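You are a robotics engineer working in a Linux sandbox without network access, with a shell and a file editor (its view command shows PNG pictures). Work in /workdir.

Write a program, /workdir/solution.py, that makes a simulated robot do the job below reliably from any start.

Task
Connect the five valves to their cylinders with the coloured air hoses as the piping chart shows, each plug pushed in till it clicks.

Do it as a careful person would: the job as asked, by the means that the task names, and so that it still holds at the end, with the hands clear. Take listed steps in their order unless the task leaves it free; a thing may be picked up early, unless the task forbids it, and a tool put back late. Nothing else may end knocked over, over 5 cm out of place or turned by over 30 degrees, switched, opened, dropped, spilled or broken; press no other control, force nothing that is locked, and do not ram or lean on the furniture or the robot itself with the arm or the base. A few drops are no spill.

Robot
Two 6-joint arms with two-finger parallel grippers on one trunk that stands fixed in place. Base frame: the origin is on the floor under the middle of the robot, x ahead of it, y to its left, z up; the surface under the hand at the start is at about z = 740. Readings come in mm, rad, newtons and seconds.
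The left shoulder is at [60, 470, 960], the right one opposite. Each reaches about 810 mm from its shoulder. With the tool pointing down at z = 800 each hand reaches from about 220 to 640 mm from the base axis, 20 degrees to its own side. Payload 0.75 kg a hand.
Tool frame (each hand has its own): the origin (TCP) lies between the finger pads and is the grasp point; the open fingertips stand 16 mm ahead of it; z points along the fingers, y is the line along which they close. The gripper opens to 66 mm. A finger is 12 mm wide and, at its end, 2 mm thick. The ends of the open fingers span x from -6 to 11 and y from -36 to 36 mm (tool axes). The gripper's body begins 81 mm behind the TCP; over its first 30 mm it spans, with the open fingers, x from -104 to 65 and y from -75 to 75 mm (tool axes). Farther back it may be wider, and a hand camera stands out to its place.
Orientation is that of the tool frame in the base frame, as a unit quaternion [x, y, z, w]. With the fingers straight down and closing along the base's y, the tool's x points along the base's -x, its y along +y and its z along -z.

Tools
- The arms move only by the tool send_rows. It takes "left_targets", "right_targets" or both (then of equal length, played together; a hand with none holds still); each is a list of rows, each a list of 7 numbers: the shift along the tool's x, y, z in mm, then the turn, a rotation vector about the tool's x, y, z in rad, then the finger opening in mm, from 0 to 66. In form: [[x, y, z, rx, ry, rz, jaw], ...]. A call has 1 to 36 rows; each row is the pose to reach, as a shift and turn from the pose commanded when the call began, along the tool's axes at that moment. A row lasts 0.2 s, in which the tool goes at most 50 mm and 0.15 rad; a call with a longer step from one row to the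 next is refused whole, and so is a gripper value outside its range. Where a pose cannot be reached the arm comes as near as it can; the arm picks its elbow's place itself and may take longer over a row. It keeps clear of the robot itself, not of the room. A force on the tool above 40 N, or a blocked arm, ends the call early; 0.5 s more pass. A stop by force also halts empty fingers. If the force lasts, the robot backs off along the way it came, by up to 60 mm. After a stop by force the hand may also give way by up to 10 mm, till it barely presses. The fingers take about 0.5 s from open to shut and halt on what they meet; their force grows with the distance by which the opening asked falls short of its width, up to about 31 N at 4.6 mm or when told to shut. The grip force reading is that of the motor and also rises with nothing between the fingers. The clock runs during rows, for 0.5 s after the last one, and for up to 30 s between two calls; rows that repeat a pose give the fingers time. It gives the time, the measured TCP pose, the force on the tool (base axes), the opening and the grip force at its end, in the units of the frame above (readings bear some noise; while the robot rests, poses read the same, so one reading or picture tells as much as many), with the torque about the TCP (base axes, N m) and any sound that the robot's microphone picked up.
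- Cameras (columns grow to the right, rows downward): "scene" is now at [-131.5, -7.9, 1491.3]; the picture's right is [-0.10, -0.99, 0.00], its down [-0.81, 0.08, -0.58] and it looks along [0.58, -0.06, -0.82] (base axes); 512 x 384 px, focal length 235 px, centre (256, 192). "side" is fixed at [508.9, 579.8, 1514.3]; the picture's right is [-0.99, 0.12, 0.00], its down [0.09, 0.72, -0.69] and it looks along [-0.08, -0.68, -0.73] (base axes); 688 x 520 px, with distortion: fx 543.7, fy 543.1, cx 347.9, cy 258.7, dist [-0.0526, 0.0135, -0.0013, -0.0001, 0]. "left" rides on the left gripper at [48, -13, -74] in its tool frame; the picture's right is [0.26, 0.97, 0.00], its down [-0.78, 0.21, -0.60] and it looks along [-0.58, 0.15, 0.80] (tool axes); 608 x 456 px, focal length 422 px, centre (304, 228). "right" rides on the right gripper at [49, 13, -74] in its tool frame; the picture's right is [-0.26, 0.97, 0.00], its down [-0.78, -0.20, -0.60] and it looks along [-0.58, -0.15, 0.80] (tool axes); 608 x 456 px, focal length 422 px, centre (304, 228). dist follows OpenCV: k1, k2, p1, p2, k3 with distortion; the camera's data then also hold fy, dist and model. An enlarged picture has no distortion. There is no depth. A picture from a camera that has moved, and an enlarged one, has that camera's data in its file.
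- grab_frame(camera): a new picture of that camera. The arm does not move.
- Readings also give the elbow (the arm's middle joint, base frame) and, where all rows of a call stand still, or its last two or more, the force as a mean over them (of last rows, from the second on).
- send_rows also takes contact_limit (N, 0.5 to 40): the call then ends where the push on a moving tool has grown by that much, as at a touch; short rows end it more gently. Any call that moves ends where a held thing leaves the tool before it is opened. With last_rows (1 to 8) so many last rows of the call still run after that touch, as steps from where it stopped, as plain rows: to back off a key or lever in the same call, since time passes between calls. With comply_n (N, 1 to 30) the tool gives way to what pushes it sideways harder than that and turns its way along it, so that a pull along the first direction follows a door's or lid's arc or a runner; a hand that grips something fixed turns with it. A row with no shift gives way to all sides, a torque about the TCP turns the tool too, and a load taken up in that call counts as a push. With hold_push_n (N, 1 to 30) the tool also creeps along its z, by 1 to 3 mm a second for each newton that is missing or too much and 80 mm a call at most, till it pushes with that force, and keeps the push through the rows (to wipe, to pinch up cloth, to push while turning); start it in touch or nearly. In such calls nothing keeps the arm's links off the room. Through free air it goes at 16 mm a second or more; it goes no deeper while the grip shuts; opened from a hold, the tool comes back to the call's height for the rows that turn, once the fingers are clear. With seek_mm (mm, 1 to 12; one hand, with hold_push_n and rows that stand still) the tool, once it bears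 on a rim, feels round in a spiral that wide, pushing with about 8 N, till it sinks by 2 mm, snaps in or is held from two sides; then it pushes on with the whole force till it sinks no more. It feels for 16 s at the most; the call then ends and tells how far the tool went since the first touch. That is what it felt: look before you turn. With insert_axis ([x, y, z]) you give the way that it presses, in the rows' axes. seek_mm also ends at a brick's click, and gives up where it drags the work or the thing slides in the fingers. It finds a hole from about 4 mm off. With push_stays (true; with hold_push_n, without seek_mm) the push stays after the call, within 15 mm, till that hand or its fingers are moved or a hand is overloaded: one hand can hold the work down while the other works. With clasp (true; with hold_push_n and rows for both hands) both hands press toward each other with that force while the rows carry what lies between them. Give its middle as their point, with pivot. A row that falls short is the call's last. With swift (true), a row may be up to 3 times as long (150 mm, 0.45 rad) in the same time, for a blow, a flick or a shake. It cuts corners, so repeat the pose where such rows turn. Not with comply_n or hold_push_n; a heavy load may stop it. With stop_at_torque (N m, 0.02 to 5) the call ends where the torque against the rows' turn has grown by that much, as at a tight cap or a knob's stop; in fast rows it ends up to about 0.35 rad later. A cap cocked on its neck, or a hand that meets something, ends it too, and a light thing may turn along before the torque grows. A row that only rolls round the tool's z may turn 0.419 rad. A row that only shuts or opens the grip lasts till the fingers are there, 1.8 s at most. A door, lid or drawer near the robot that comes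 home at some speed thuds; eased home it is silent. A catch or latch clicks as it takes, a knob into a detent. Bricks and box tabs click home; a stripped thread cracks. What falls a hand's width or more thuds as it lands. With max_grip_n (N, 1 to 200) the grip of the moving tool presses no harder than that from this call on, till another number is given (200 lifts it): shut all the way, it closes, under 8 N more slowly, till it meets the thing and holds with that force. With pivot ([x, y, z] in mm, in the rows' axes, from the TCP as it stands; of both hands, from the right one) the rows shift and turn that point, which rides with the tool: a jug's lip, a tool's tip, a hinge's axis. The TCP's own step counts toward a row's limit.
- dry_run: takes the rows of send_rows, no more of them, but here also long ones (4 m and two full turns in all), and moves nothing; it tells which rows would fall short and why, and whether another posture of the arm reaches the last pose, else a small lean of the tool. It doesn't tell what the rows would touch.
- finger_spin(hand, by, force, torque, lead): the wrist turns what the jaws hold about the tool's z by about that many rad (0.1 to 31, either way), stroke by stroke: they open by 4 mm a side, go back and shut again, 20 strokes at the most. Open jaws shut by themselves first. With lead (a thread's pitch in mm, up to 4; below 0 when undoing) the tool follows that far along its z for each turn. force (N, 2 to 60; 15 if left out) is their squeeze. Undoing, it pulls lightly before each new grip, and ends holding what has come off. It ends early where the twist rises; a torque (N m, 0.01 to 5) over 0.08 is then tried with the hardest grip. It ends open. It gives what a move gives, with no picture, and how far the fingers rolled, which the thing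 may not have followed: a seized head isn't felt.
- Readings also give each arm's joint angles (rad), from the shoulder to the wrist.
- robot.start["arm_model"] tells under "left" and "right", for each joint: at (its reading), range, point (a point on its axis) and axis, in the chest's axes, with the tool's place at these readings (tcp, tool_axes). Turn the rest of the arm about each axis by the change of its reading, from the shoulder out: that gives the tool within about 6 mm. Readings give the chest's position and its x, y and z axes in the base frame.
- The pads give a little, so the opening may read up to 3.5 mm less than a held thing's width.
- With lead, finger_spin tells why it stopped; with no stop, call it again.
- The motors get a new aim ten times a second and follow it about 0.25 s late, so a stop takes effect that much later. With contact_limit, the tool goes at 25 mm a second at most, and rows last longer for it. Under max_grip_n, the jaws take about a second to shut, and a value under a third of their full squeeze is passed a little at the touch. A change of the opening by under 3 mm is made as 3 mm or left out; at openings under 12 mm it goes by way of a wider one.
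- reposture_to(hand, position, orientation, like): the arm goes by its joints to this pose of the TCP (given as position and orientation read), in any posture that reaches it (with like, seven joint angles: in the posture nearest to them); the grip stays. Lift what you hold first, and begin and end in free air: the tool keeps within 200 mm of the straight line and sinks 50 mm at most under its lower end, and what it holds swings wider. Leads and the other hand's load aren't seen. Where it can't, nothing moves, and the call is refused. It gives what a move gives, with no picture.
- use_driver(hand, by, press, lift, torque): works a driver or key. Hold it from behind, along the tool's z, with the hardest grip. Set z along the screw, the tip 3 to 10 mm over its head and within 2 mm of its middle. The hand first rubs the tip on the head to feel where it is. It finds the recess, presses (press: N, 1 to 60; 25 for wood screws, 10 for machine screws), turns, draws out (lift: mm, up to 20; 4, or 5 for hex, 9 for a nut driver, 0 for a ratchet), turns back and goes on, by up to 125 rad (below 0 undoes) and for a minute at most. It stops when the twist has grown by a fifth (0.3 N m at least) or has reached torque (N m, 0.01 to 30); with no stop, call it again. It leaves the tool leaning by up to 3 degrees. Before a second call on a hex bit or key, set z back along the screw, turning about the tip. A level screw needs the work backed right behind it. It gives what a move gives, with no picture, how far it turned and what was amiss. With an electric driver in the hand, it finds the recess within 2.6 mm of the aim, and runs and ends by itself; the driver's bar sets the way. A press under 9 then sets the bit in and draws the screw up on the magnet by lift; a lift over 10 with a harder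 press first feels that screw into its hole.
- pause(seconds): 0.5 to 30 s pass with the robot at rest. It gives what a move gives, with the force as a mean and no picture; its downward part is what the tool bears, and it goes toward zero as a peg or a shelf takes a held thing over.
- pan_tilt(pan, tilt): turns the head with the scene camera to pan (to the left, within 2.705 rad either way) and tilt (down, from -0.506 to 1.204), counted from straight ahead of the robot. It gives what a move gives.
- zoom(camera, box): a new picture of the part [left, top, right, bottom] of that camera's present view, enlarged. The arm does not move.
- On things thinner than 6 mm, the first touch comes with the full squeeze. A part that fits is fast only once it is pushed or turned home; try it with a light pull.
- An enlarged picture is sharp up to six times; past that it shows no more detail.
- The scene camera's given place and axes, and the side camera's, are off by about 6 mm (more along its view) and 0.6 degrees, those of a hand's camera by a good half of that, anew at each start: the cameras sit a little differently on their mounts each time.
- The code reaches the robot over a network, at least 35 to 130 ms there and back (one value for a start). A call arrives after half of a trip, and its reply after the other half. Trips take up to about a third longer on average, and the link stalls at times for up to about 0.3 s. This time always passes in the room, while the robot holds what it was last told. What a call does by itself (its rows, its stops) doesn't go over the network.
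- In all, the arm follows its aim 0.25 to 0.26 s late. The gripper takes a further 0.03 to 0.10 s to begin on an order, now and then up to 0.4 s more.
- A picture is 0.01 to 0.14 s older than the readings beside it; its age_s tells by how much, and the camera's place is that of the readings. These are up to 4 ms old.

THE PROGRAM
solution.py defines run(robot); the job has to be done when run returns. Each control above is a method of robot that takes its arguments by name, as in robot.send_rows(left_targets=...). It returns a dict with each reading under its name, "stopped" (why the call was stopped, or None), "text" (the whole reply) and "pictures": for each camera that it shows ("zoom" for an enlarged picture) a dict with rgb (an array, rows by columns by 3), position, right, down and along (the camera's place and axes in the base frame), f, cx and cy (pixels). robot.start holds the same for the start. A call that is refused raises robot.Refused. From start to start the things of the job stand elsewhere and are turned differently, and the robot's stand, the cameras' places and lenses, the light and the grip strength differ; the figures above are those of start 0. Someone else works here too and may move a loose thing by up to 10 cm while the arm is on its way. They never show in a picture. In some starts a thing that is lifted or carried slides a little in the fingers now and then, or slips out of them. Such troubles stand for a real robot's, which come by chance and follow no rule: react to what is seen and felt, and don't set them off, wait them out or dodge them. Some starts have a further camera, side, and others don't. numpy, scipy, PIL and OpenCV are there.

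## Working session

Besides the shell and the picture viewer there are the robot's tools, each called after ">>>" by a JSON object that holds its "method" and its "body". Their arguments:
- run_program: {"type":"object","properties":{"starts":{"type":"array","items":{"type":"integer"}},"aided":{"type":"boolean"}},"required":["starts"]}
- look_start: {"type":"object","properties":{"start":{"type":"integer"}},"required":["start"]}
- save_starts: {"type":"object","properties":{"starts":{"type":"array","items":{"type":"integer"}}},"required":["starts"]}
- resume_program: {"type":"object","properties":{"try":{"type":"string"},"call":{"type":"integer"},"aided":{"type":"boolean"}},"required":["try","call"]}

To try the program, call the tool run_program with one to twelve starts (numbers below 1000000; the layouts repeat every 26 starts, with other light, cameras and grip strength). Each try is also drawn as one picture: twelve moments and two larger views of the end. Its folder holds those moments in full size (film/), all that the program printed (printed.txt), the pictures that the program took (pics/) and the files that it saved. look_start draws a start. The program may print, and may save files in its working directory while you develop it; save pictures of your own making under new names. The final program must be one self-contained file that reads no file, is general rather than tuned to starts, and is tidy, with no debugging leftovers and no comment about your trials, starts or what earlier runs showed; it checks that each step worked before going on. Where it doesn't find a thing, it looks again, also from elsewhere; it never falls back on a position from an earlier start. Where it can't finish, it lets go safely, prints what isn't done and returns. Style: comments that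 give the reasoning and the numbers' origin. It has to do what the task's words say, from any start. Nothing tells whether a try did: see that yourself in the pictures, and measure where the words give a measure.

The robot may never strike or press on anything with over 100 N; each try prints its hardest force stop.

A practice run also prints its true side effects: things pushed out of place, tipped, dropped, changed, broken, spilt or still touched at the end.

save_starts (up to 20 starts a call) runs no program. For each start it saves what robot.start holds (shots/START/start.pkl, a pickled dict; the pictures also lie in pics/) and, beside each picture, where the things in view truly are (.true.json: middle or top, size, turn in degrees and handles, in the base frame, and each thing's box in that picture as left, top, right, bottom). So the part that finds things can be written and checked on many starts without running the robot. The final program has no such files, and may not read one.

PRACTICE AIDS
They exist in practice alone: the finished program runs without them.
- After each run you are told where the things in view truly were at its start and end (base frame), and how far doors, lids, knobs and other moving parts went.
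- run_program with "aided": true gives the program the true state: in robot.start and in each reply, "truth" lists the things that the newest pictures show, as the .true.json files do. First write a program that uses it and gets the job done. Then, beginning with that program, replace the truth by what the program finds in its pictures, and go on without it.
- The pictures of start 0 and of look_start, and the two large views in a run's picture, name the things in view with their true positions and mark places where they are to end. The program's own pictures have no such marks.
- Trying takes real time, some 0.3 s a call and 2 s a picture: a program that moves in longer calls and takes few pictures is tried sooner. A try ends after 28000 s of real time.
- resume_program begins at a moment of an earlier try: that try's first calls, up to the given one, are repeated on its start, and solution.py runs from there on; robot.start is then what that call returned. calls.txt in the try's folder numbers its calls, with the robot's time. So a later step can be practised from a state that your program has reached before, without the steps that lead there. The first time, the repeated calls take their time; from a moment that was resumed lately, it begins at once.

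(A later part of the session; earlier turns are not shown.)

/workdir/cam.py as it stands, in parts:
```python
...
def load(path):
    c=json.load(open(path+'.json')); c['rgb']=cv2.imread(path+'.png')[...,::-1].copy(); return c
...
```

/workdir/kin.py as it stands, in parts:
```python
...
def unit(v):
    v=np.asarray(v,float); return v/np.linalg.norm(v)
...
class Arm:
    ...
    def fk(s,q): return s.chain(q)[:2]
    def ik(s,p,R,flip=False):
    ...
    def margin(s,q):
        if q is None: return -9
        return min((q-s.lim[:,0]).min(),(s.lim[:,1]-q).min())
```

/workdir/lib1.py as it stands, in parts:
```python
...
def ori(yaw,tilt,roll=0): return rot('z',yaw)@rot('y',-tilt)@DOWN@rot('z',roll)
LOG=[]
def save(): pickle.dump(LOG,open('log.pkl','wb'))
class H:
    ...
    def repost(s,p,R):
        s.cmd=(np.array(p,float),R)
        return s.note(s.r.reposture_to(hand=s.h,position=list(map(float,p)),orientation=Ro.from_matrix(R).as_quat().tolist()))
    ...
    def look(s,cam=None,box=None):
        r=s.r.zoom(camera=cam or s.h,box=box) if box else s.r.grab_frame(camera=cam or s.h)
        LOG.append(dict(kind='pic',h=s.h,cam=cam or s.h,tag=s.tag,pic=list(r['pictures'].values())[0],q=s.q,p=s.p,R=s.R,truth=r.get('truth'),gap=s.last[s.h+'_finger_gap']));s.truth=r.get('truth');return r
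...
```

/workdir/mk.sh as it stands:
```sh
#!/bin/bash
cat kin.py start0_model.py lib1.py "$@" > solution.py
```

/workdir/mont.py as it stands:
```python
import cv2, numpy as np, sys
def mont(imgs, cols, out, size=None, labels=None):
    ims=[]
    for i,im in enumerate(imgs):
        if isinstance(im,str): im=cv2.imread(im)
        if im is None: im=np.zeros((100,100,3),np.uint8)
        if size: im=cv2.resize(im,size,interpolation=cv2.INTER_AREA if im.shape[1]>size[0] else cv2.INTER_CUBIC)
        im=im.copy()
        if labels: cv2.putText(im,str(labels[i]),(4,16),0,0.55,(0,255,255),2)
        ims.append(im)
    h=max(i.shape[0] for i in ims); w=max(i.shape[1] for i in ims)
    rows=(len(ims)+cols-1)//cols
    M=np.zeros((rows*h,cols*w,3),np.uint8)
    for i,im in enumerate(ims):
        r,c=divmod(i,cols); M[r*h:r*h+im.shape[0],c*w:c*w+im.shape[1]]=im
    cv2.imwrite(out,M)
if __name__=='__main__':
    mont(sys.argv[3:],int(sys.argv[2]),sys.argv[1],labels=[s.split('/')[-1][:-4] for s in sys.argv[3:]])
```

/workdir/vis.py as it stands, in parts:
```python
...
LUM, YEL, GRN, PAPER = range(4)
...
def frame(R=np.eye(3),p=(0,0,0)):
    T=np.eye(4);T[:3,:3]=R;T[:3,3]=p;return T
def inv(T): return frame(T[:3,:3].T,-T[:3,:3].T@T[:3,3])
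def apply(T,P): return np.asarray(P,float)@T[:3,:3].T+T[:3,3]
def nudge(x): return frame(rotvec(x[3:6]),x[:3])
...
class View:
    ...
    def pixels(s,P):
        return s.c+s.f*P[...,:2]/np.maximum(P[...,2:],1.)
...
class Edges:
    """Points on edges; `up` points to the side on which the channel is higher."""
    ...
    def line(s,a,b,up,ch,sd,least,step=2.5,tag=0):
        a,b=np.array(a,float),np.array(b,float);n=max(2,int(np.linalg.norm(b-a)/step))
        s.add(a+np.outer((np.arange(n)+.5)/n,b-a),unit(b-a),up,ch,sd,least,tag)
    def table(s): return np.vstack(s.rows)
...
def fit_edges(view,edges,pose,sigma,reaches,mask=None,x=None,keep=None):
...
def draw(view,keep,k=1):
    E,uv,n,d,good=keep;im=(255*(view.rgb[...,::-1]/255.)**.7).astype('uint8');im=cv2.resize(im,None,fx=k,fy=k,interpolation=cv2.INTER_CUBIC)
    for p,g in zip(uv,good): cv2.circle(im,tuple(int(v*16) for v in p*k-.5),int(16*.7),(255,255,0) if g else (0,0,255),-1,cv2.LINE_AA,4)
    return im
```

View /workdir/v/a.png

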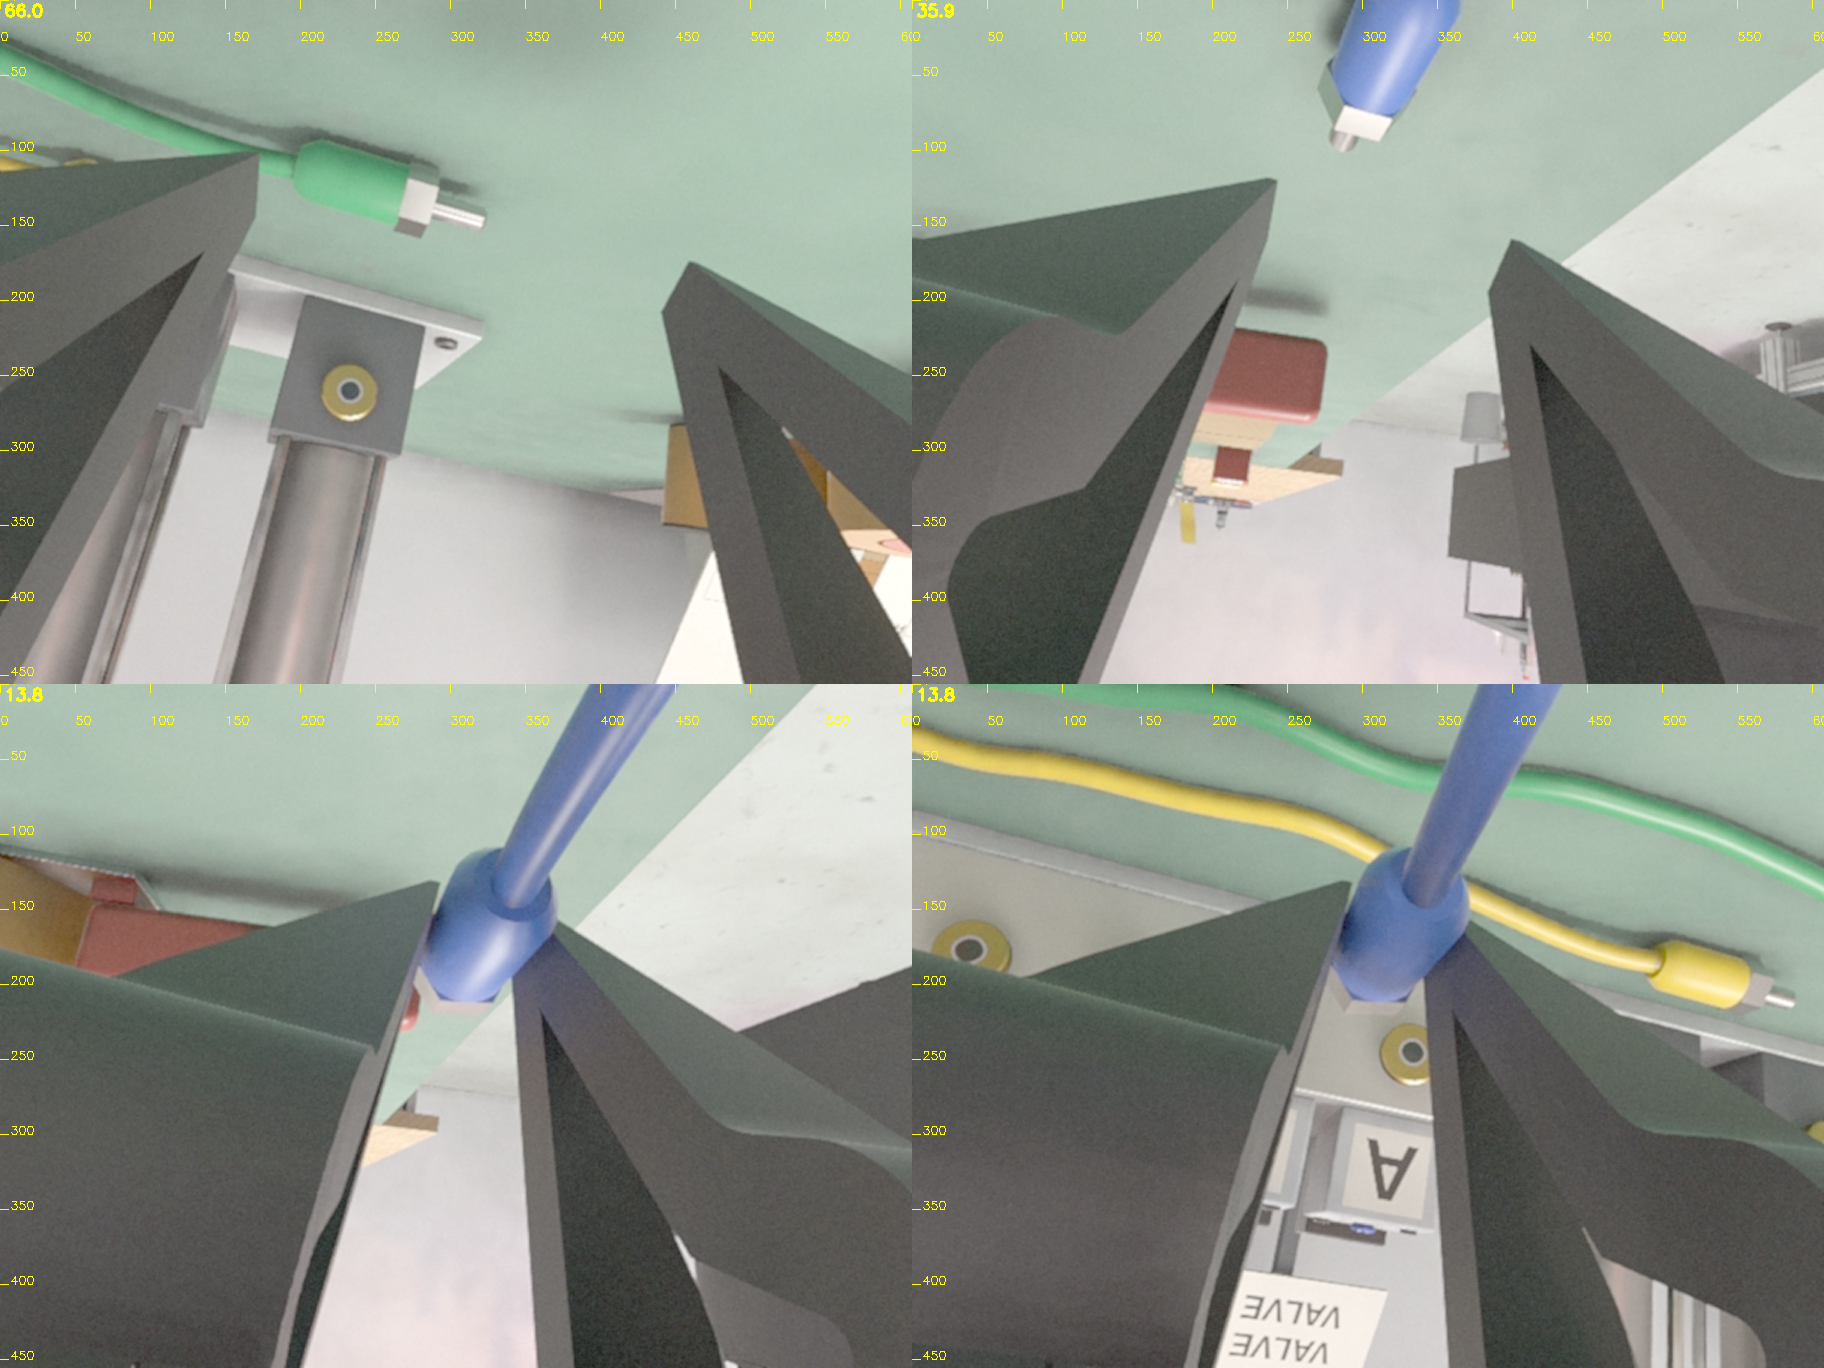

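```bash
cd /workdir && cat > fing2.py <<'E'
from vis import *
import pickle
from scipy.optimize import least_squares
from mont import mont
np.set_printoptions(precision=2,suppress=True,linewidth=200)
L=[l for l in pickle.load(open('runs/011_start0/log.pkl','rb')) if l['kind']=='pic']
v=View(L[0]['pic']);Tc=inv(v.pose)@frame(L[0]['R'],L[0]['p']);print(inv(Tc))
def at(P,side,gap): P=np.array(P,float);return np.stack([P[...,0],side*(P[...,1]+gap/2),P[...,2]],-1)
pts=dict(A=[(-1,66,172,102),(-1,35.9,243,120),(-1,13.8,292,132),(1,66,460,175),(1,35.9,400,160)],
 A2=[(-1,66,165,102),(-1,35.9,236,119),(-1,13.8,285,131),(1,66,464,175),(1,35.9,405,160)],
 B=[(-1,66,170,143),(-1,35.9,237,159),(1,66,442,208),(1,35.9,385,194)],
 C=[(-1,35.9,138,224),(-1,13.8,250,244),(1,13.8,485,298),(1,35.9,585,317)],
 hole=[(-1,66,135,168),(-1,35.9,216,187),(1,66,479,244),(1,35.9,413,230),(1,13.8,361,217)])
S={}
for k,o in pts.items():
    f=lambda P:np.concatenate([v.pixels(apply(Tc,at(P,s,g)))-(x,y) for s,g,x,y in o])
    r=least_squares(f,[0,0,10.]);S[k]=r.x;print(k,r.x,r.fun)
lines=dict(B=[(1,66,493,456),(1,35.9,417,456),(1,13.8,358,456),(-1,35.9,124,456),(-1,13.8,200,456),(-1,66,20,425)],
 A2=[(-1,66,0,114),(-1,35.9,0,159),(-1,13.8,78,195),(1,66,608,254),(1,35.9,608,276),(1,13.8,490,231)])
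for k,o in lines.items():
    def f(d):
        r=[]
        for s,g,x,y in o:
            a=v.pixels(apply(Tc,at(S[k],s,g)));b=v.pixels(apply(Tc,at(S[k]+[d[0],d[1],-40],s,g)));t=unit(b-a);r.append(t[0]*(y-a[1])-t[1]*(x-a[0]))
        return r
    r=least_squares(f,[0,0.]);print(k,S[k]+[*r.x,-40],r.fun)
E
python3 fing2.py
```

```text
[[  0.26  -0.78  -0.58  49.63]
 [  0.97   0.2    0.15 -12.78]
 [ -0.    -0.6    0.8  -74.19]
 [  0.     0.     0.     1.  ]]
A [14.58 -1.63  6.  ] [-7.38 -0.73 -1.48  0.17  3.35  1.41 -0.43 -1.21 -5.37 -2.18]
A2 [14.17 -0.22  6.83] [-6.72 -2.05 -1.28 -0.26  3.25  0.89 -0.59 -0.05 -5.62 -0.79]
B [ 7.22 -2.67  3.26] [-6.07 -0.4   1.87  0.92  1.35 -0.83 -5.64 -1.62]
C [ 26.18   3.79 -46.13] [-12.55  -1.18   7.69   5.23  -3.45  -4.06  -1.7   -2.74]
hole [  9.36  -0.09 -11.6 ] [-9.6  -1.67 -0.47 -0.88  2.42  0.51 -4.89 -1.59 -9.54 -1.03]
B [-10.29   2.8  -36.74] [  2.21  -4.46 -11.24  -4.73   2.64  -8.7 ]
A2 [ 22.59  17.12 -33.17] [-3.86 -0.39 -0.05  3.36 -2.57 -3.74]
```

```bash
cd /workdir && cat >> fing2.py <<'E'
print('joint')
names=list(pts)
def res(z,show=False):
    T=nudge(z[:6]*[1,1,1,.01,.01,.01])@Tc;r=[z[:3]/2.5,z[3:6]/.4];P=dict(zip(names,z[6:21].reshape(5,3)));D=dict(B=z[21:23],A2=z[23:25])
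    gap=lambda g:g+z[25]*(g<20)+z[26]*(g>60)
    for k,o in pts.items(): r.append(np.concatenate([v.pixels(apply(T,at(P[k],s,gap(g))))-(x,y) for s,g,x,y in o])/(4 if k=='C' else 1))
    for k,o in lines.items():
        for s,g,x,y in o:
            a=v.pixels(apply(T,at(P[k],s,gap(g))));b=v.pixels(apply(T,at(P[k]+[*D[k],-40],s,gap(g))));t=unit(b-a);r.append([t[0]*(y-a[1])-t[1]*(x-a[0])])
    r.append(z[25:27]/3)
    if show: print(z[:6],P,{k:P[k]+[*D[k],-40] for k in D},z[25:]);print(r)
    return np.concatenate(r)
z=least_squares(res,np.r_[np.zeros(6),np.concatenate([S[k] for k in names]),-15,0,8,17,0,0],loss='soft_l1').x;res(z,True)
E
python3 fing2.py | sed -n '/joint/,$p'
```

```text
joint
[ 1.49  0.27  0.2  -0.   -0.    0.  ] {'A': array([12.45, -0.09, 10.83]), 'A2': array([11.99,  1.41, 11.69]), 'B': array([ 3.57, -0.5 ,  9.87]), 'C': array([ 23.82,   5.4 , -43.38]), 'hole': array([ 6.21,  1.67, -6.79])} {'B': array([-12.73,   4.05, -30.13]), 'A2': array([ 20.57,  18.02, -28.31])} [ 0.46 -0.61]
[array([0.6 , 0.11, 0.08]), array([-0., -0.,  0.]), array([-0.34,  0.81, -0.47,  0.25,  0.3 ,  0.49,  0.03, -1.26,  0.15, -0.99]), array([ 0.18, -0.33, -0.36, -0.01,  0.14,  0.15, -0.13,  0.08, -0.18,  0.57]), array([-0.59,  0.78, -0.01,  0.4 ,  0.3 , -1.16, -0.39, -0.49]), array([-0.86,  0.2 ,  0.58,  1.08,  1.43, -0.52, -0.94, -0.75]), array([-0.35,  0.36,  0.36, -0.7 ,  0.12, -0.  , -0.53, -0.64,  0.23,  1.11]), [np.float64(0.4886724954526329)], [np.float64(0.49661638947597453)], [np.float64(-0.5421411543718335)], [np.float64(-0.9963744377613324)], [np.float64(-0.028330277334092102)], [np.float64(3.770947608266738)], [np.float64(-0.03693481743644256)], [np.float64(2.1285002560852107)], [np.float64(-0.5638631723892047)], [np.float64(3.5117896775066413)], [np.float64(-0.33011508370405807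)], [np.float64(0.3542642599303605)], array([ 0.15, -0.2 ])]
```

```bash
cd /workdir && cat > fing3.py <<'E'
from vis import *
import pickle
from mont import mont
np.set_printoptions(precision=2,suppress=True,linewidth=200)
F=dict(A=[12.45,-.1,10.83],A2=[12,1.4,11.7],B=[3.57,-.3,9.9],Bi=[-12.73,4.05,-30.13],Ao=[20.57,18.02,-28.31])
F={k:np.array(v)+[-1.49,0,-.2] for k,v in F.items()}
def finger_edges(gap,F=F):
    E=Edges()
    for s in(-1,1):
        P={k:np.array([v[0],s*(v[1]+gap/2),v[2]]) for k,v in F.items()}
        E.line(P['A'],P['B'],[0,0,1],LUM,.2,.25,1.)
        E.line(P['B'],P['Bi'],[-1,0,0],LUM,.2,.25,2.)
        E.line(P['A2'],P['Ao'],[1,s*.5,0],LUM,.2,.25,2.)
    return E.table()
X=[];ims=[]
for n in range(26):
    s=pickle.load(open(f'shots/{n}/start.pkl','rb'))
    for h in('left','right'):
        v=View(s['pictures'][h]);Tc=inv(v.pose)@frame(Ro.from_quat(s[h+'_orientation']).as_matrix(),s[h+'_position'])
        E=finger_edges(s[h+'_finger_gap']);keep=[]
        x,cov,_,good=fit_edges(v,lambda e:E,lambda x:nudge(x)@Tc,[3,3,4,.006,.006,.006],[20,12,6,3,2],keep=keep)
        X.append(x);print(n,h,x[:3],np.degrees(x[3:]),good.mean().round(2),np.sqrt(np.diag(cov))[:3],v.f,inv(Tc)[:3,3])
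        if n<4: ims.append(draw(v,keep,1))
X=np.array(X);print(X[::2].mean(0),X[1::2].mean(0),X.std(0))
mont(ims[:6],3,'v/a.png')
E
python3 fing3.py
```

```text
0 left [ 0.92 -1.31  2.22] [ 0.07 -0.01  0.06] 0.91 [0.49 0.39 0.23] 421.8 [ 48.53 -13.81 -73.48]
0 right [0.25 0.18 6.68] [0.18 0.12 0.11] 0.98 [0.5  0.37 0.24] 421.8 [ 48.72  12.8  -74.67]
1 left [-0.08 -4.39  6.42] [ 0.21 -0.13 -0.23] 0.88 [0.5  0.4  0.24] 421.8 [ 49.23 -13.46 -73.6 ]
1 right [-1.02 -1.14  5.95] [0.15 0.03 0.04] 0.93 [0.52 0.38 0.24] 421.8 [ 48.8   12.6  -74.52]
2 left [-2.93 -0.79  4.17] [-0.01 -0.21 -0.02] 0.89 [0.5  0.41 0.23] 421.8 [ 47.94 -12.21 -73.42]
2 right [-2.2  -1.12 -1.57] [0.2  0.01 0.19] 0.97 [0.48 0.41 0.23] 421.8 [ 48.42  13.09 -74.68]
3 left [0.24 0.22 8.45] [-0.05 -0.   -0.2 ] 0.91 [0.49 0.35 0.25] 421.8 [ 47.59 -13.26 -73.41]
3 right [ 3.3  -3.18  2.54] [-0.    0.19 -0.19] 0.97 [0.49 0.38 0.23] 421.8 [ 48.27  12.95 -74.75]
4 left [-0.4  -0.06  9.76] [-0.11 -0.09  0.36] 0.92 [0.51 0.34 0.25] 421.8 [ 49.44 -12.57 -73.49]
4 right [ 0.12 -2.04  2.98] [0.18 0.04 0.05] 0.93 [0.48 0.37 0.24] 421.8 [ 48.57  12.99 -74.62]
5 left [-3.01  2.64  1.86] [ 0.01 -0.05  0.1 ] 0.4 [0.59 0.49 0.63] 421.8 [ 47.93 -13.86 -73.52]
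5 right [0.71 0.51 1.87] [ 0.14  0.14 -0.27] 0.86 [0.51 0.4  0.26] 421.8 [ 48.41  12.54 -75.15]
6 left [-1.08 -2.02  5.29] [ 0.04 -0.04 -0.08] 0.11 [0.62 0.53 0.65] 421.8 [ 48.42 -11.91 -73.81]
6 right [ 1.47 -0.22  9.97] [0.18 0.06 0.12] 0.94 [0.51 0.35 0.24] 421.8 [ 48.47  12.95 -74.35]
7 left [-0.73 -3.34  3.7 ] [ 0.2  -0.19 -0.06] 0.92 [0.51 0.39 0.25] 421.8 [ 49.89 -12.57 -73.58]
7 right [ 3.97 -1.05  6.49] [ 0.17  0.1  -0.17] 1.0 [0.48 0.37 0.23] 421.8 [ 49.15  12.7  -74.67]
8 left [ 2.53 -1.62  6.01] [ 0.03 -0.04 -0.32] 0.88 [0.49 0.39 0.24] 421.8 [ 48.34 -12.11 -73.76]
8 right [ 0.14 -0.58  3.2 ] [ 0.02  0.08 -0.28] 0.95 [0.49 0.38 0.24] 421.8 [ 48.45  13.14 -74.85]
9 left [ 2.01 -0.3   8.21] [ 0.11 -0.   -0.15] 0.9 [0.5  0.36 0.24] 421.8 [ 48.04 -12.2  -73.58]
9 right [2.84 0.39 8.16] [0.17 0.18 0.11] 0.95 [0.51 0.37 0.25] 421.8 [ 48.35  13.44 -74.95]
10 left [-2.91 -0.67  2.39] [ 0.09 -0.14  0.31] 0.93 [0.49 0.39 0.23] 421.8 [ 49.14 -13.51 -73.78]
10 right [-1.69 -0.25  7.74] [0.16 0.03 0.12] 0.97 [0.49 0.36 0.25] 421.8 [ 48.6   12.65 -74.55]
11 left [-4.52 -1.83  4.4 ] [ 0.12 -0.11  0.09] 0.95 [0.47 0.39 0.22] 421.8 [ 47.79 -11.62 -73.31]
11 right [2.13 3.82 1.74] [0.05 0.12 0.2 ] 0.96 [0.51 0.39 0.23] 421.8 [ 48.25  13.14 -74.96]
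12 left [1.21 1.12 1.19] [-0.02  0.03 -0.01] 0.04 [1.13 1.18 3.53] 421.8 [ 46.93 -12.37 -72.96]
12 right [-1.22  2.53  1.38] [-0.01  0.04  0.04] 0.59 [0.56 0.48 0.39] 421.8 [ 48.08  13.04 -75.15]
13 left [ 0.09 -4.28  8.39] [ 0.16 -0.03 -0.52] 0.94 [0.47 0.35 0.24] 421.8 [ 48.39 -11.9  -73.77]
13 right [1.63 0.99 4.45] [0.07 0.1  0.  ] 0.66 [0.55 0.47 0.39] 421.8 [ 48.67  12.99 -74.87]
14 left [ 1.22 -1.05  7.15] [0.2  0.04 0.02] 0.85 [0.49 0.39 0.24] 421.8 [ 47.64 -13.11 -73.58]
14 right [ 3.26  4.15 -0.25] [-0.07  0.05  0.03] 0.39 [1.06 0.87 2.82] 421.8 [ 48.6   12.64 -74.7 ]
15 left [-2.36 -0.16  8.92] [ 0.01 -0.17 -0.14] 0.95 [0.48 0.36 0.24] 421.8 [ 47.51 -12.91 -73.44]
15 right [ 0.67  3.03 -0.2 ] [-0.05  0.04 -0.04] 0.67 [0.6  0.53 0.4 ] 421.8 [ 48.1   12.94 -74.85]
16 left [ 1.04 -1.1  -1.55] [ 0.17  0.03 -0.03] 0.32 [0.66 0.5  0.7 ] 421.8 [ 48.99 -11.47 -73.28]
16 right [1.91 0.25 2.89] [-0.1   0.09  0.05] 0.56 [0.6  0.54 0.44] 421.8 [ 48.85  13.14 -75.01]
17 left [-1.74 -3.18  3.51] [-0.01 -0.04 -0.07] 0.89 [0.49 0.38 0.24] 421.8 [ 47.71 -13.51 -73.19]
17 right [ 0.77 -2.63  1.36] [ 0.07  0.04 -0.1 ] 0.92 [0.49 0.4  0.22] 421.8 [ 48.22  12.94 -74.95]
18 left [-0.78  0.14  3.1 ] [0.05 0.06 0.15] 0.43 [0.61 0.58 0.81] 421.8 [ 47.56 -13.61 -73.44]
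18 right [ 2.86 -4.62  6.59] [ 0.27  0.14 -0.09] 0.93 [0.49 0.37 0.24] 421.8 [ 48.33  12.45 -74.9 ]
19 left [-2.17 -4.41  3.71] [ 0.08 -0.14 -0.12] 0.89 [0.5  0.38 0.24] 421.8 [ 49.55 -13.66 -73.15]
19 right [0.57 3.11 6.4 ] [-0.    0.05  0.25] 0.7 [0.78 0.55 1.52] 421.8 [ 48.95  12.84 -75.04]
20 left [-2.69  2.02  1.32] [ 0.02 -0.15  0.19] 0.9 [0.51 0.4  0.23] 421.8 [ 47.76 -13.61 -73.54]
20 right [-0.58 -1.09  6.66] [ 0.08  0.09 -0.03] 0.94 [0.52 0.37 0.25] 421.8 [ 48.4   12.8  -75.12]
21 left [-0.08  2.97  3.95] [-0.05 -0.02 -0.16] 0.9 [0.49 0.37 0.24] 421.8 [ 47.06 -13.26 -73.52]
21 right [ 1.31  3.93 -0.06] [-0.01  0.06  0.65] 0.73 [0.59 0.44 0.61] 421.8 [ 48.35  12.44 -75.14]
22 left [ 0.62 -0.64  0.53] [-0.03  0.02  0.08] 0.19 [0.94 1.2  2.93] 421.8 [ 47.51 -13.21 -73.54]
22 right [0.44 1.88 3.35] [-0.09  0.07 -0.07] 0.95 [0.5  0.37 0.24] 421.8 [ 48.27  13.09 -74.93]
23 left [-0.45 -3.99  6.12] [ 0.18 -0.04 -0.16] 0.9 [0.48 0.38 0.24] 421.8 [ 48.16 -13.96 -73.51]
23 right [-0.12 -0.7   2.79] [0.16 0.08 0.04] 0.86 [0.51 0.4  0.27] 421.8 [ 48.33  12.49 -74.93]
24 left [ 0.9  -4.29 12.31] [ 0.17 -0.1   0.07] 0.91 [0.47 0.37 0.25] 421.8 [ 47.51 -12.25 -73.55]
24 right [ 2.4  -1.24 -0.63] [0.21 0.05 0.25] 0.96 [0.5  0.42 0.22] 421.8 [ 48.15  13.24 -74.96]
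25 left [-2.28 -1.5   4.49] [ 0.11 -0.2  -0.13] 0.9 [0.49 0.41 0.24] 421.8 [ 47.93 -14.01 -73.55]
25 right [2.16 0.68 1.32] [-0.08  0.14  0.14] 0.27 [1.01 1.28 3.51] 421.8 [ 48.5   12.94 -74.75]
[-0.67 -1.22  4.85  0.   -0.   -0.  ] [1.   0.22 3.53 0.   0.   0.  ] [1.87 2.26 3.17 0.   0.   0.  ]
```

View /workdir/v/a.png

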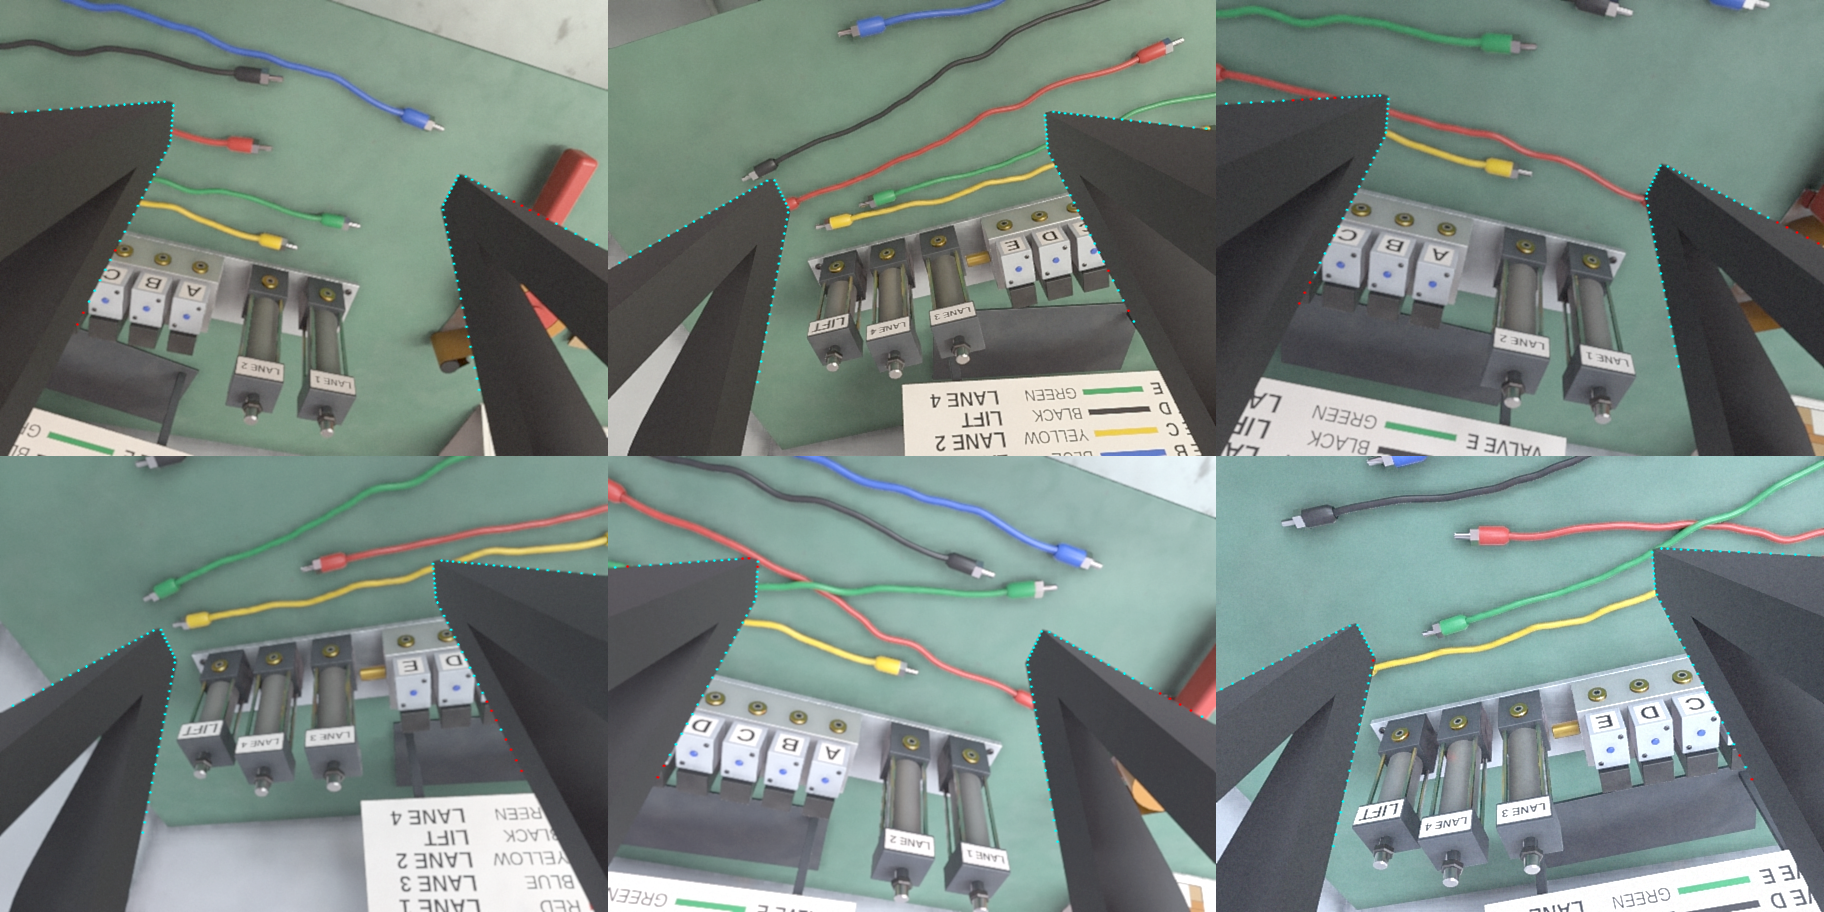

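```bash
cd /workdir && cat > t1.py <<'E'
from vis import *
import pickle
np.set_printoptions(precision=2,suppress=True,linewidth=200)
s=pickle.load(open('shots/0/start.pkl','rb'));A=Arm(s,'left')
for run in('010','011','014'):
    for l in [l for l in pickle.load(open(f'runs/{run}_start0/log.pkl','rb')) if l['kind']=='pic' and l['cam']=='left'][::2][:8]:
        v=View(l['pic']);T=inv(frame(l['R'],l['p']))@v.pose;p,R=A.fk(l['q']);D=inv(frame(R,p))@v.pose
        print(run,l['tag'],T[:3,3],Ro.from_matrix(T[:3,:3]).as_rotvec(degrees=True),'  fk:',D[:3,3],Ro.from_matrix(D[:3,:3]).as_rotvec(degrees=True),l['pic'].keys() if 0 else '')
print({k:v for k,v in l['pic'].items() if k!='rgb'})
E
python3 t1.py
```

```text
010 free [ 49.   -13.77 -73.53] [-31.13 -23.98  72.49]   fk: [ 49.03 -13.97 -73.79] [-31.15 -23.91  72.51] 
010 j0+1 [ 48.9  -14.04 -73.68] [-31.17 -23.97  72.42]   fk: [ 48.94 -13.97 -73.72] [-31.15 -23.85  72.47] 
010 j2+1 [ 49.13 -13.97 -73.8 ] [-31.17 -23.81  72.49]   fk: [ 49.   -13.64 -73.46] [-31.22 -23.79  72.41] 
010 j3+1 [ 49.13 -13.89 -73.61] [-31.11 -23.99  72.47]   fk: [ 48.79 -14.24 -73.67] [-31.2  -23.89  72.41] 
010 j4+1 [ 48.74 -14.07 -73.77] [-31.16 -23.83  72.46]   fk: [ 48.9  -13.87 -74.  ] [-31.13 -23.86  72.54] 
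010 j5+1 [ 48.9  -13.65 -73.56] [-31.26 -23.86  72.49]   fk: [ 48.98 -13.91 -73.66] [-31.19 -23.9   72.49] 
010 j1+1 [ 48.71 -13.96 -73.52] [-31.22 -23.82  72.5 ]   fk: [ 49.2  -14.05 -73.54] [-31.2  -23.88  72.58] 
010 free [ 48.46 -13.39 -73.91] [-31.09 -23.89  72.49]   fk: [ 47.97 -13.26 -73.61] [-31.12 -23.82  72.4 ] 
011 pre [ 49.63 -12.78 -74.19] [-31.24 -24.    72.49]   fk: [ 49.44 -12.61 -74.15] [-31.33 -23.99  72.48] 
011 pre [ 49.48 -12.72 -74.24] [-31.2  -24.01  72.37]   fk: [ 49.42 -12.97 -73.99] [-31.34 -24.02  72.43] 
011 up [ 49.3  -12.96 -74.02] [-31.33 -23.98  72.51]   fk: [ 49.47 -12.59 -73.73] [-31.33 -24.13  72.49] 
011 up [ 48.96 -13.44 -73.81] [-31.17 -23.96  72.43]   fk: [ 48.44 -14.21 -74.46] [-31.14 -23.9   72.41] 
014 app [ 48.96 -13.56 -73.6 ] [-31.07 -23.94  72.5 ]   fk: [ 48.61 -13.68 -73.52] [-31.15 -23.85  72.43] 
014 F2 [ 48.94 -13.88 -73.69] [-31.18 -23.98  72.49]   fk: [ 47.83 -14.03 -74.26] [-31.22 -23.92  72.47] 
014 F2 [ 48.77 -13.68 -73.81] [-31.16 -23.92  72.49]   fk: [ 48.43 -14.4  -74.24] [-31.12 -23.98  72.4 ] 
014 F5 [ 48.67 -13.93 -73.29] [-31.18 -23.86  72.48]   fk: [ 48.32 -13.7  -73.26] [-31.25 -23.85  72.47] 
014 F8 [ 48.96 -13.96 -73.9 ] [-31.17 -23.88  72.49]   fk: [ 48.65 -14.09 -73.76] [-31.15 -23.87  72.47] 
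014 F11 [ 48.88 -13.77 -73.55] [-31.21 -23.93  72.54]   fk: [ 48.09 -13.83 -74.  ] [-31.15 -23.88  72.41] 
014 F14 [ 48.74 -13.55 -73.48] [-31.1  -23.95  72.51]   fk: [ 48.48 -13.98 -73.66] [-31.15 -23.95  72.46] 
014 F20 [ 48.92 -13.81 -73.62] [-31.18 -23.87  72.49]   fk: [ 48.98 -14.31 -73.85] [-31.11 -23.92  72.51] 
{'position': array([430.6,  -7.4, 817.4]), 'right': array([-0.1 ,  0.99, -0.11]), 'down': array([0.2 , 0.13, 0.97]), 'along': array([ 0.97,  0.08, -0.21]), 'f': 421.8, 'cx': 304.0, 'cy': 228.0, 'age_s': 0.089}
```

```bash
cd /workdir && python3 - <<'E'
import pickle,json,numpy as np,cv2
from mont import mont
np.set_printoptions(precision=0,suppress=True,linewidth=200)
for n in range(26):
    s=pickle.load(open(f'shots/{n}/start.pkl','rb'));t=json.load(open(f'shots/{n}/pics/000_scene.true.json'))['things']
    z=np.median([x['centre'][2] for x in t if 'plug' in x['name']])
    print(n,z,s['chest position'],np.array(s['left_position']),np.array(s['right_position']),s['pictures']['scene']['position'],round(s['pictures']['scene']['f']),s['head pan, tilt'],'side' in s['pictures'],np.array(s['arm_model']['left']['point'][1]),[ (x['name'],x['centre']) for x in t if 'hose' not in x['name']])
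mont([f'shots/{n}/pics/000_scene.png' for n in (1,3,5,8,12,14)],3,'v/a.png',size=(608,456),labels=(1,3,5,8,12,14))
E
```

```text
0 748.0 [0.0, 0.1, 960.0] [ 272.   98. 1085.] [ 303. -183. 1120.] [-132.   -8. 1491.] 235 [-0.105, 0.953] True [ 60. 470.   0.] []
1 748.0 [-0.2, 0.2, 960.0] [ 341.   89. 1042.] [ 313. -162. 1081.] [-125.    3. 1499.] 253 [0.037, 0.852] True [ 60. 470.   0.] []
2 748.0 [-0.2, 0.0, 959.9] [ 283.   56. 1043.] [ 318. -154. 1044.] [-119.   13. 1511.] 204 [0.145, 0.717] True [ 60. 470.   0.] []
3 748.0 [-0.0, -0.1, 960.2] [ 282.   60. 1043.] [ 323. -267. 1112.] [-133.   -2. 1489.] 253 [-0.024, 0.983] True [ 60. 470.   0.] []
4 748.0 [0.0, 0.1, 960.2] [ 339.   98. 1043.] [ 318. -152. 1044.] [-134.   -6. 1488.] 221 [-0.084, 0.998] True [ 60. 470.   0.] [('red tape gun', [409.0, 427.0, 769.0])]
5 748.0 [-0.0, 0.1, 959.9] [ 280.   72. 1094.] [ 367. -319. 1104.] [-120.  -12. 1508.] 217 [-0.138, 0.747] True [ 60. 470.   0.] []
6 748.0 [0.0, -0.2, 960.0] [ 287.   25. 1042.] [ 276. -222. 1152.] [-127.   -7. 1497.] 258 [-0.087, 0.885] True [ 60. 470.   0.] []
7 748.0 [0.1, 0.0, 960.1] [ 279.   76. 1075.] [ 307. -175. 1082.] [-127.   -1. 1496.] 202 [-0.012, 0.888] True [ 60. 470.   0.] []
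8 748.0 [-0.0, -0.1, 960.0] [ 336.  108. 1043.] [ 302. -182. 1106.] [-132.  -29. 1497.] 224 [-0.374, 0.883] True [ 60. 470.   0.] [('red tape gun', [408.0, 427.0, 769.0])]
9 747.5 [0.0, -0.1, 960.2] [ 330.  124. 1044.] [ 303. -182. 1106.] [-121.  -11. 1507.] 209 [-0.124, 0.759] True [ 60. 470.   0.] [('red tape gun', [459.0, 427.0, 769.0])]
10 748.0 [-0.1, 0.0, 960.1] [ 275.   87. 1089.] [ 358. -214. 1044.] [-128.    0. 1496.] 210 [0.002, 0.897] True [ 60. 470.   0.] []
11 748.0 [0.1, 0.1, 960.1] [ 283.   60. 1080.] [ 290. -203. 1104.] [-126.  -13. 1500.] 239 [-0.161, 0.845] True [ 60. 470.   0.] []
12 748.0 [0.2, -0.1, 959.9] [ 287.   23. 1042.] [ 274. -224. 1136.] [-138.   -7. 1485.] 215 [-0.101, 1.044] True [ 60. 470.   0.] []
13 748.0 [-0.0, 0.1, 960.0] [ 275.   86. 1079.] [ 260. -126. 1086.] [-135.   10. 1487.] 233 [0.14, 1.007] True [ 60. 470.   0.] []
14 748.0 [0.0, 0.0, 960.2] [ 338.  103. 1043.] [ 339. -243. 1067.] [-119.    5. 1510.] 231 [0.058, 0.731] True [ 60. 470.   0.] []
15 748.0 [-0.0, 0.1, 959.9] [ 283.   56. 1043.] [ 312. -164. 1044.] [-126.  -10. 1499.] 240 [-0.126, 0.852] True [ 60. 470.   0.] []
16 748.0 [0.0, 0.0, 960.1] [ 282.   60. 1043.] [ 398. -317. 1079.] [-125.  -17. 1502.] 223 [-0.206, 0.824] True [ 60. 470.   0.] [('red tape gun', [409.0, 377.0, 769.0])]
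17 748.0 [0.1, -0.1, 960.0] [ 329.  127. 1044.] [ 314. -161. 1044.] [-124.   -1. 1501.] 202 [-0.01, 0.829] True [ 60. 470.   0.] [('red tape gun', [459.0, 427.0, 769.0])]
18 748.0 [0.1, 0.0, 960.0] [ 288.   18. 1043.] [ 359. -346. 1092.] [-128.    0. 1496.] 224 [0.005, 0.895] True [ 60. 470.   0.] []
19 747.0 [0.1, -0.2, 959.7] [ 335.  111. 1044.] [ 314. -162. 1044.] [-122.   -9. 1505.] 213 [-0.101, 0.785] True [ 60. 470.   0.] [('red tape gun', [459.0, 427.0, 769.0])]
20 748.0 [0.1, -0.1, 960.0] [ 288.   -0. 1043.] [ 302. -290. 1163.] [-124.  -22. 1506.] 243 [-0.253, 0.773] True [ 60. 470.   0.] []
21 748.0 [-0.0, 0.0, 960.1] [ 274.   92. 1066.] [ 294. -197. 1117.] [-122.   -4. 1505.] 260 [-0.04, 0.782] True [ 60. 470.   0.] []
22 748.0 [0.0, 0.1, 959.9] [ 287.   27. 1043.] [ 290. -202. 1118.] [-130.  -12. 1494.] 242 [-0.155, 0.915] True [ 60. 470.   0.] []
23 748.0 [0.1, -0.0, 959.9] [ 278.   79. 1083.] [ 406. -271. 1044.] [-119.   11. 1511.] 204 [0.129, 0.716] True [ 60. 470.   0.] [('piping chart', [798.0, -119.0, 940.0])]
24 748.0 [-0.1, -0.1, 960.1] [ 339.   99. 1044.] [ 362. -208. 1044.] [-130.   -1. 1492.] 253 [-0.012, 0.941] True [ 60. 470.   0.] []
25 748.0 [0.2, -0.1, 960.1] [ 282.   58. 1043.] [ 350. -228. 1044.] [-129.  -13. 1495.] 250 [-0.171, 0.908] True [ 60. 470.   0.] []
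```

View /workdir/v/a.png

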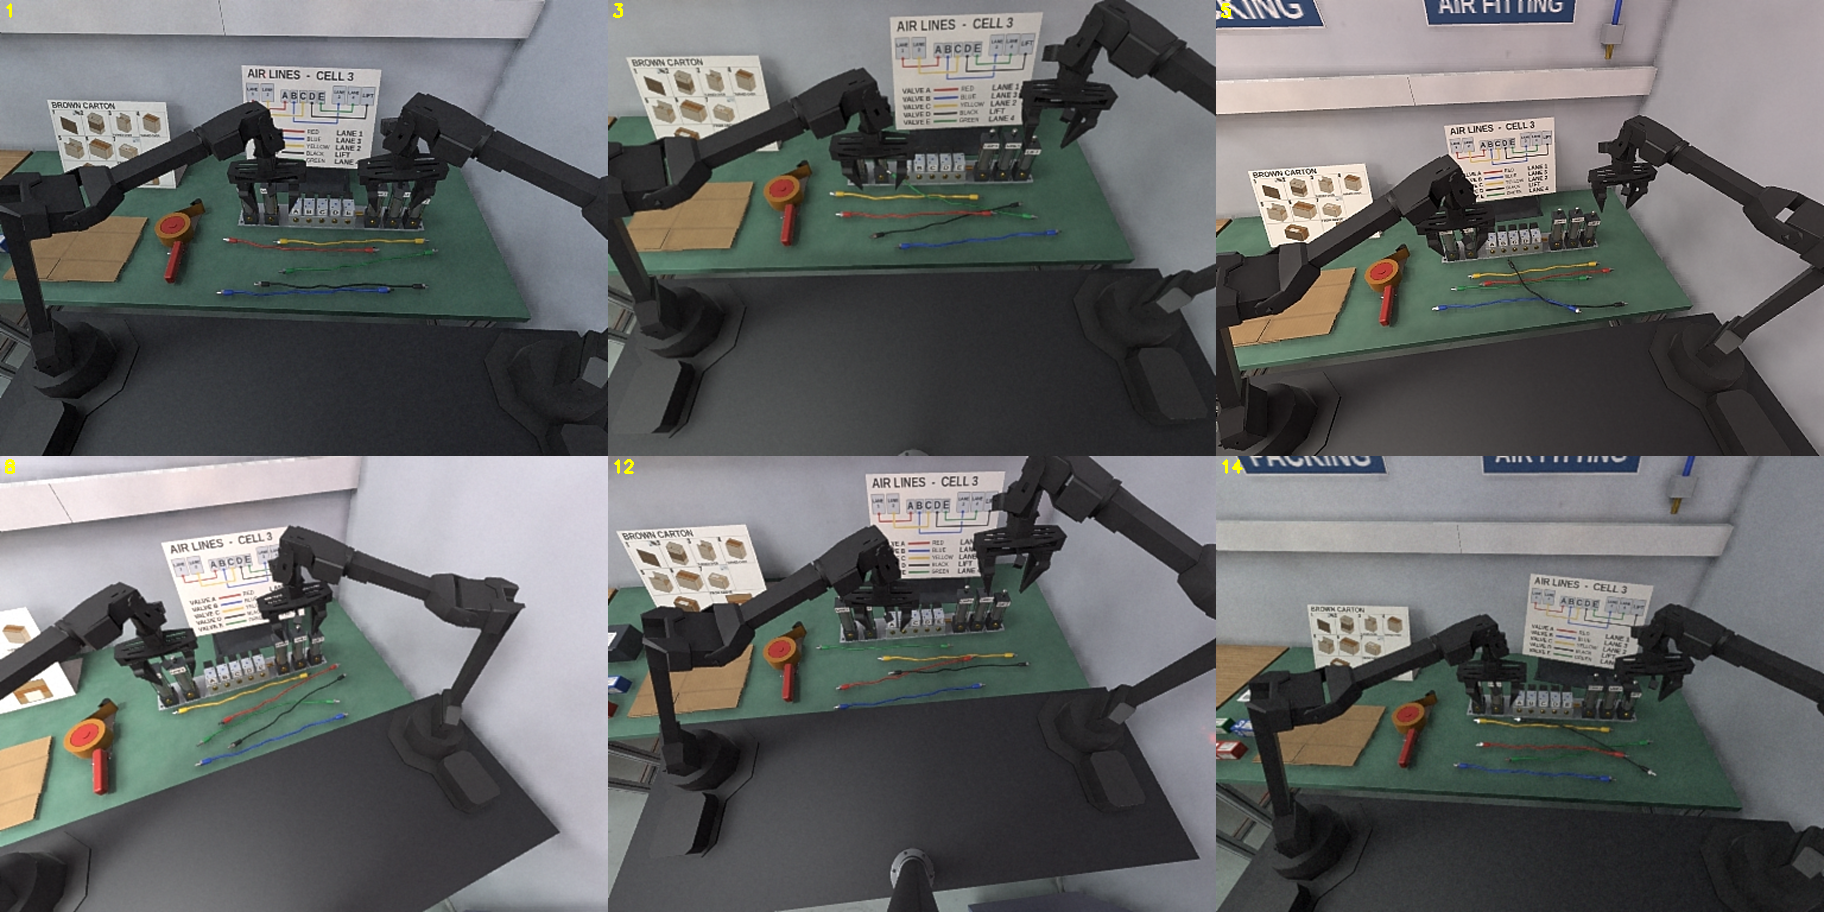

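```bash
cd /workdir && cat > e7.py <<'E'
def box(pic,P,w):
    d=np.array(P)-pic['position'];u=pic['cx']+pic['f']*(d@pic['right'])/(d@pic['along']);v=pic['cy']+pic['f']*(d@pic['down'])/(d@pic['along'])
    k=w*pic['f']/(d@pic['along'])/2
    return [int(u-k),int(v-.75*k),int(u+k),int(v+.75*k)]
def run(robot):
    L=H(robot,'left');R=H(robot,'right');LOG.append(dict(kind='start',start=robot.start))
    park=lambda b,s:b.repost([330,s*430,1000],ori(-s*10,10))
    park(L,1);park(R,-1);r=robot.pan_tilt(pan=-.05,tilt=.85);print(list(r['pictures']))
    L.tag='scene';pic=L.look('scene')['pictures']['scene'];T=L.truth
    for P,w in(([420,150,750],560),([420,-250,750],560),([790,-80,1000],520)): L.look('scene',box(pic,P,w))
    for b,s in((L,1),(R,-1)):
        b.tag='cal'
        for p,y,t in(((330,150,900),0,30),((350,80,880),30,35),((330,270,880),-30,20),((380,120,830),0,38)):
            b.repost([p[0],s*p[1]-20,p[2]],ori(s*y,t));b.look()
        b.tag='hover';n=0
        for t in T:
            if 'plug' not in t['name'] or t['centre'][2]>760 or t['centre'][0]>440 or n>2: continue
            c=np.array(t['centre']);hose=[u for u in T if u['name']==t['name'].split()[0]+' air hose'][0]
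            e=min(hose['corners'],key=lambda x:np.linalg.norm(x-c));d=unit((c-e)*[1,1,0]);O=ori(np.degrees(np.arctan2(d[1],d[0])),38)
            p=c-d*35+[0,0,62];q=b.A.ik(p,O)
            if b.A.margin(q)<.1 or q[4]<.3 or c[1]*s<0: continue
            b.tag='hover '+t['name'].split()[0];b.repost(p+[0,0,50]-d*25,O);b.look();b.line(p,jaw=36);b.look();b.line(p+[0,0,70]);n+=1
        park(b,s)
    save()
E
./mk.sh e7.py
```

```text
(no output)
```

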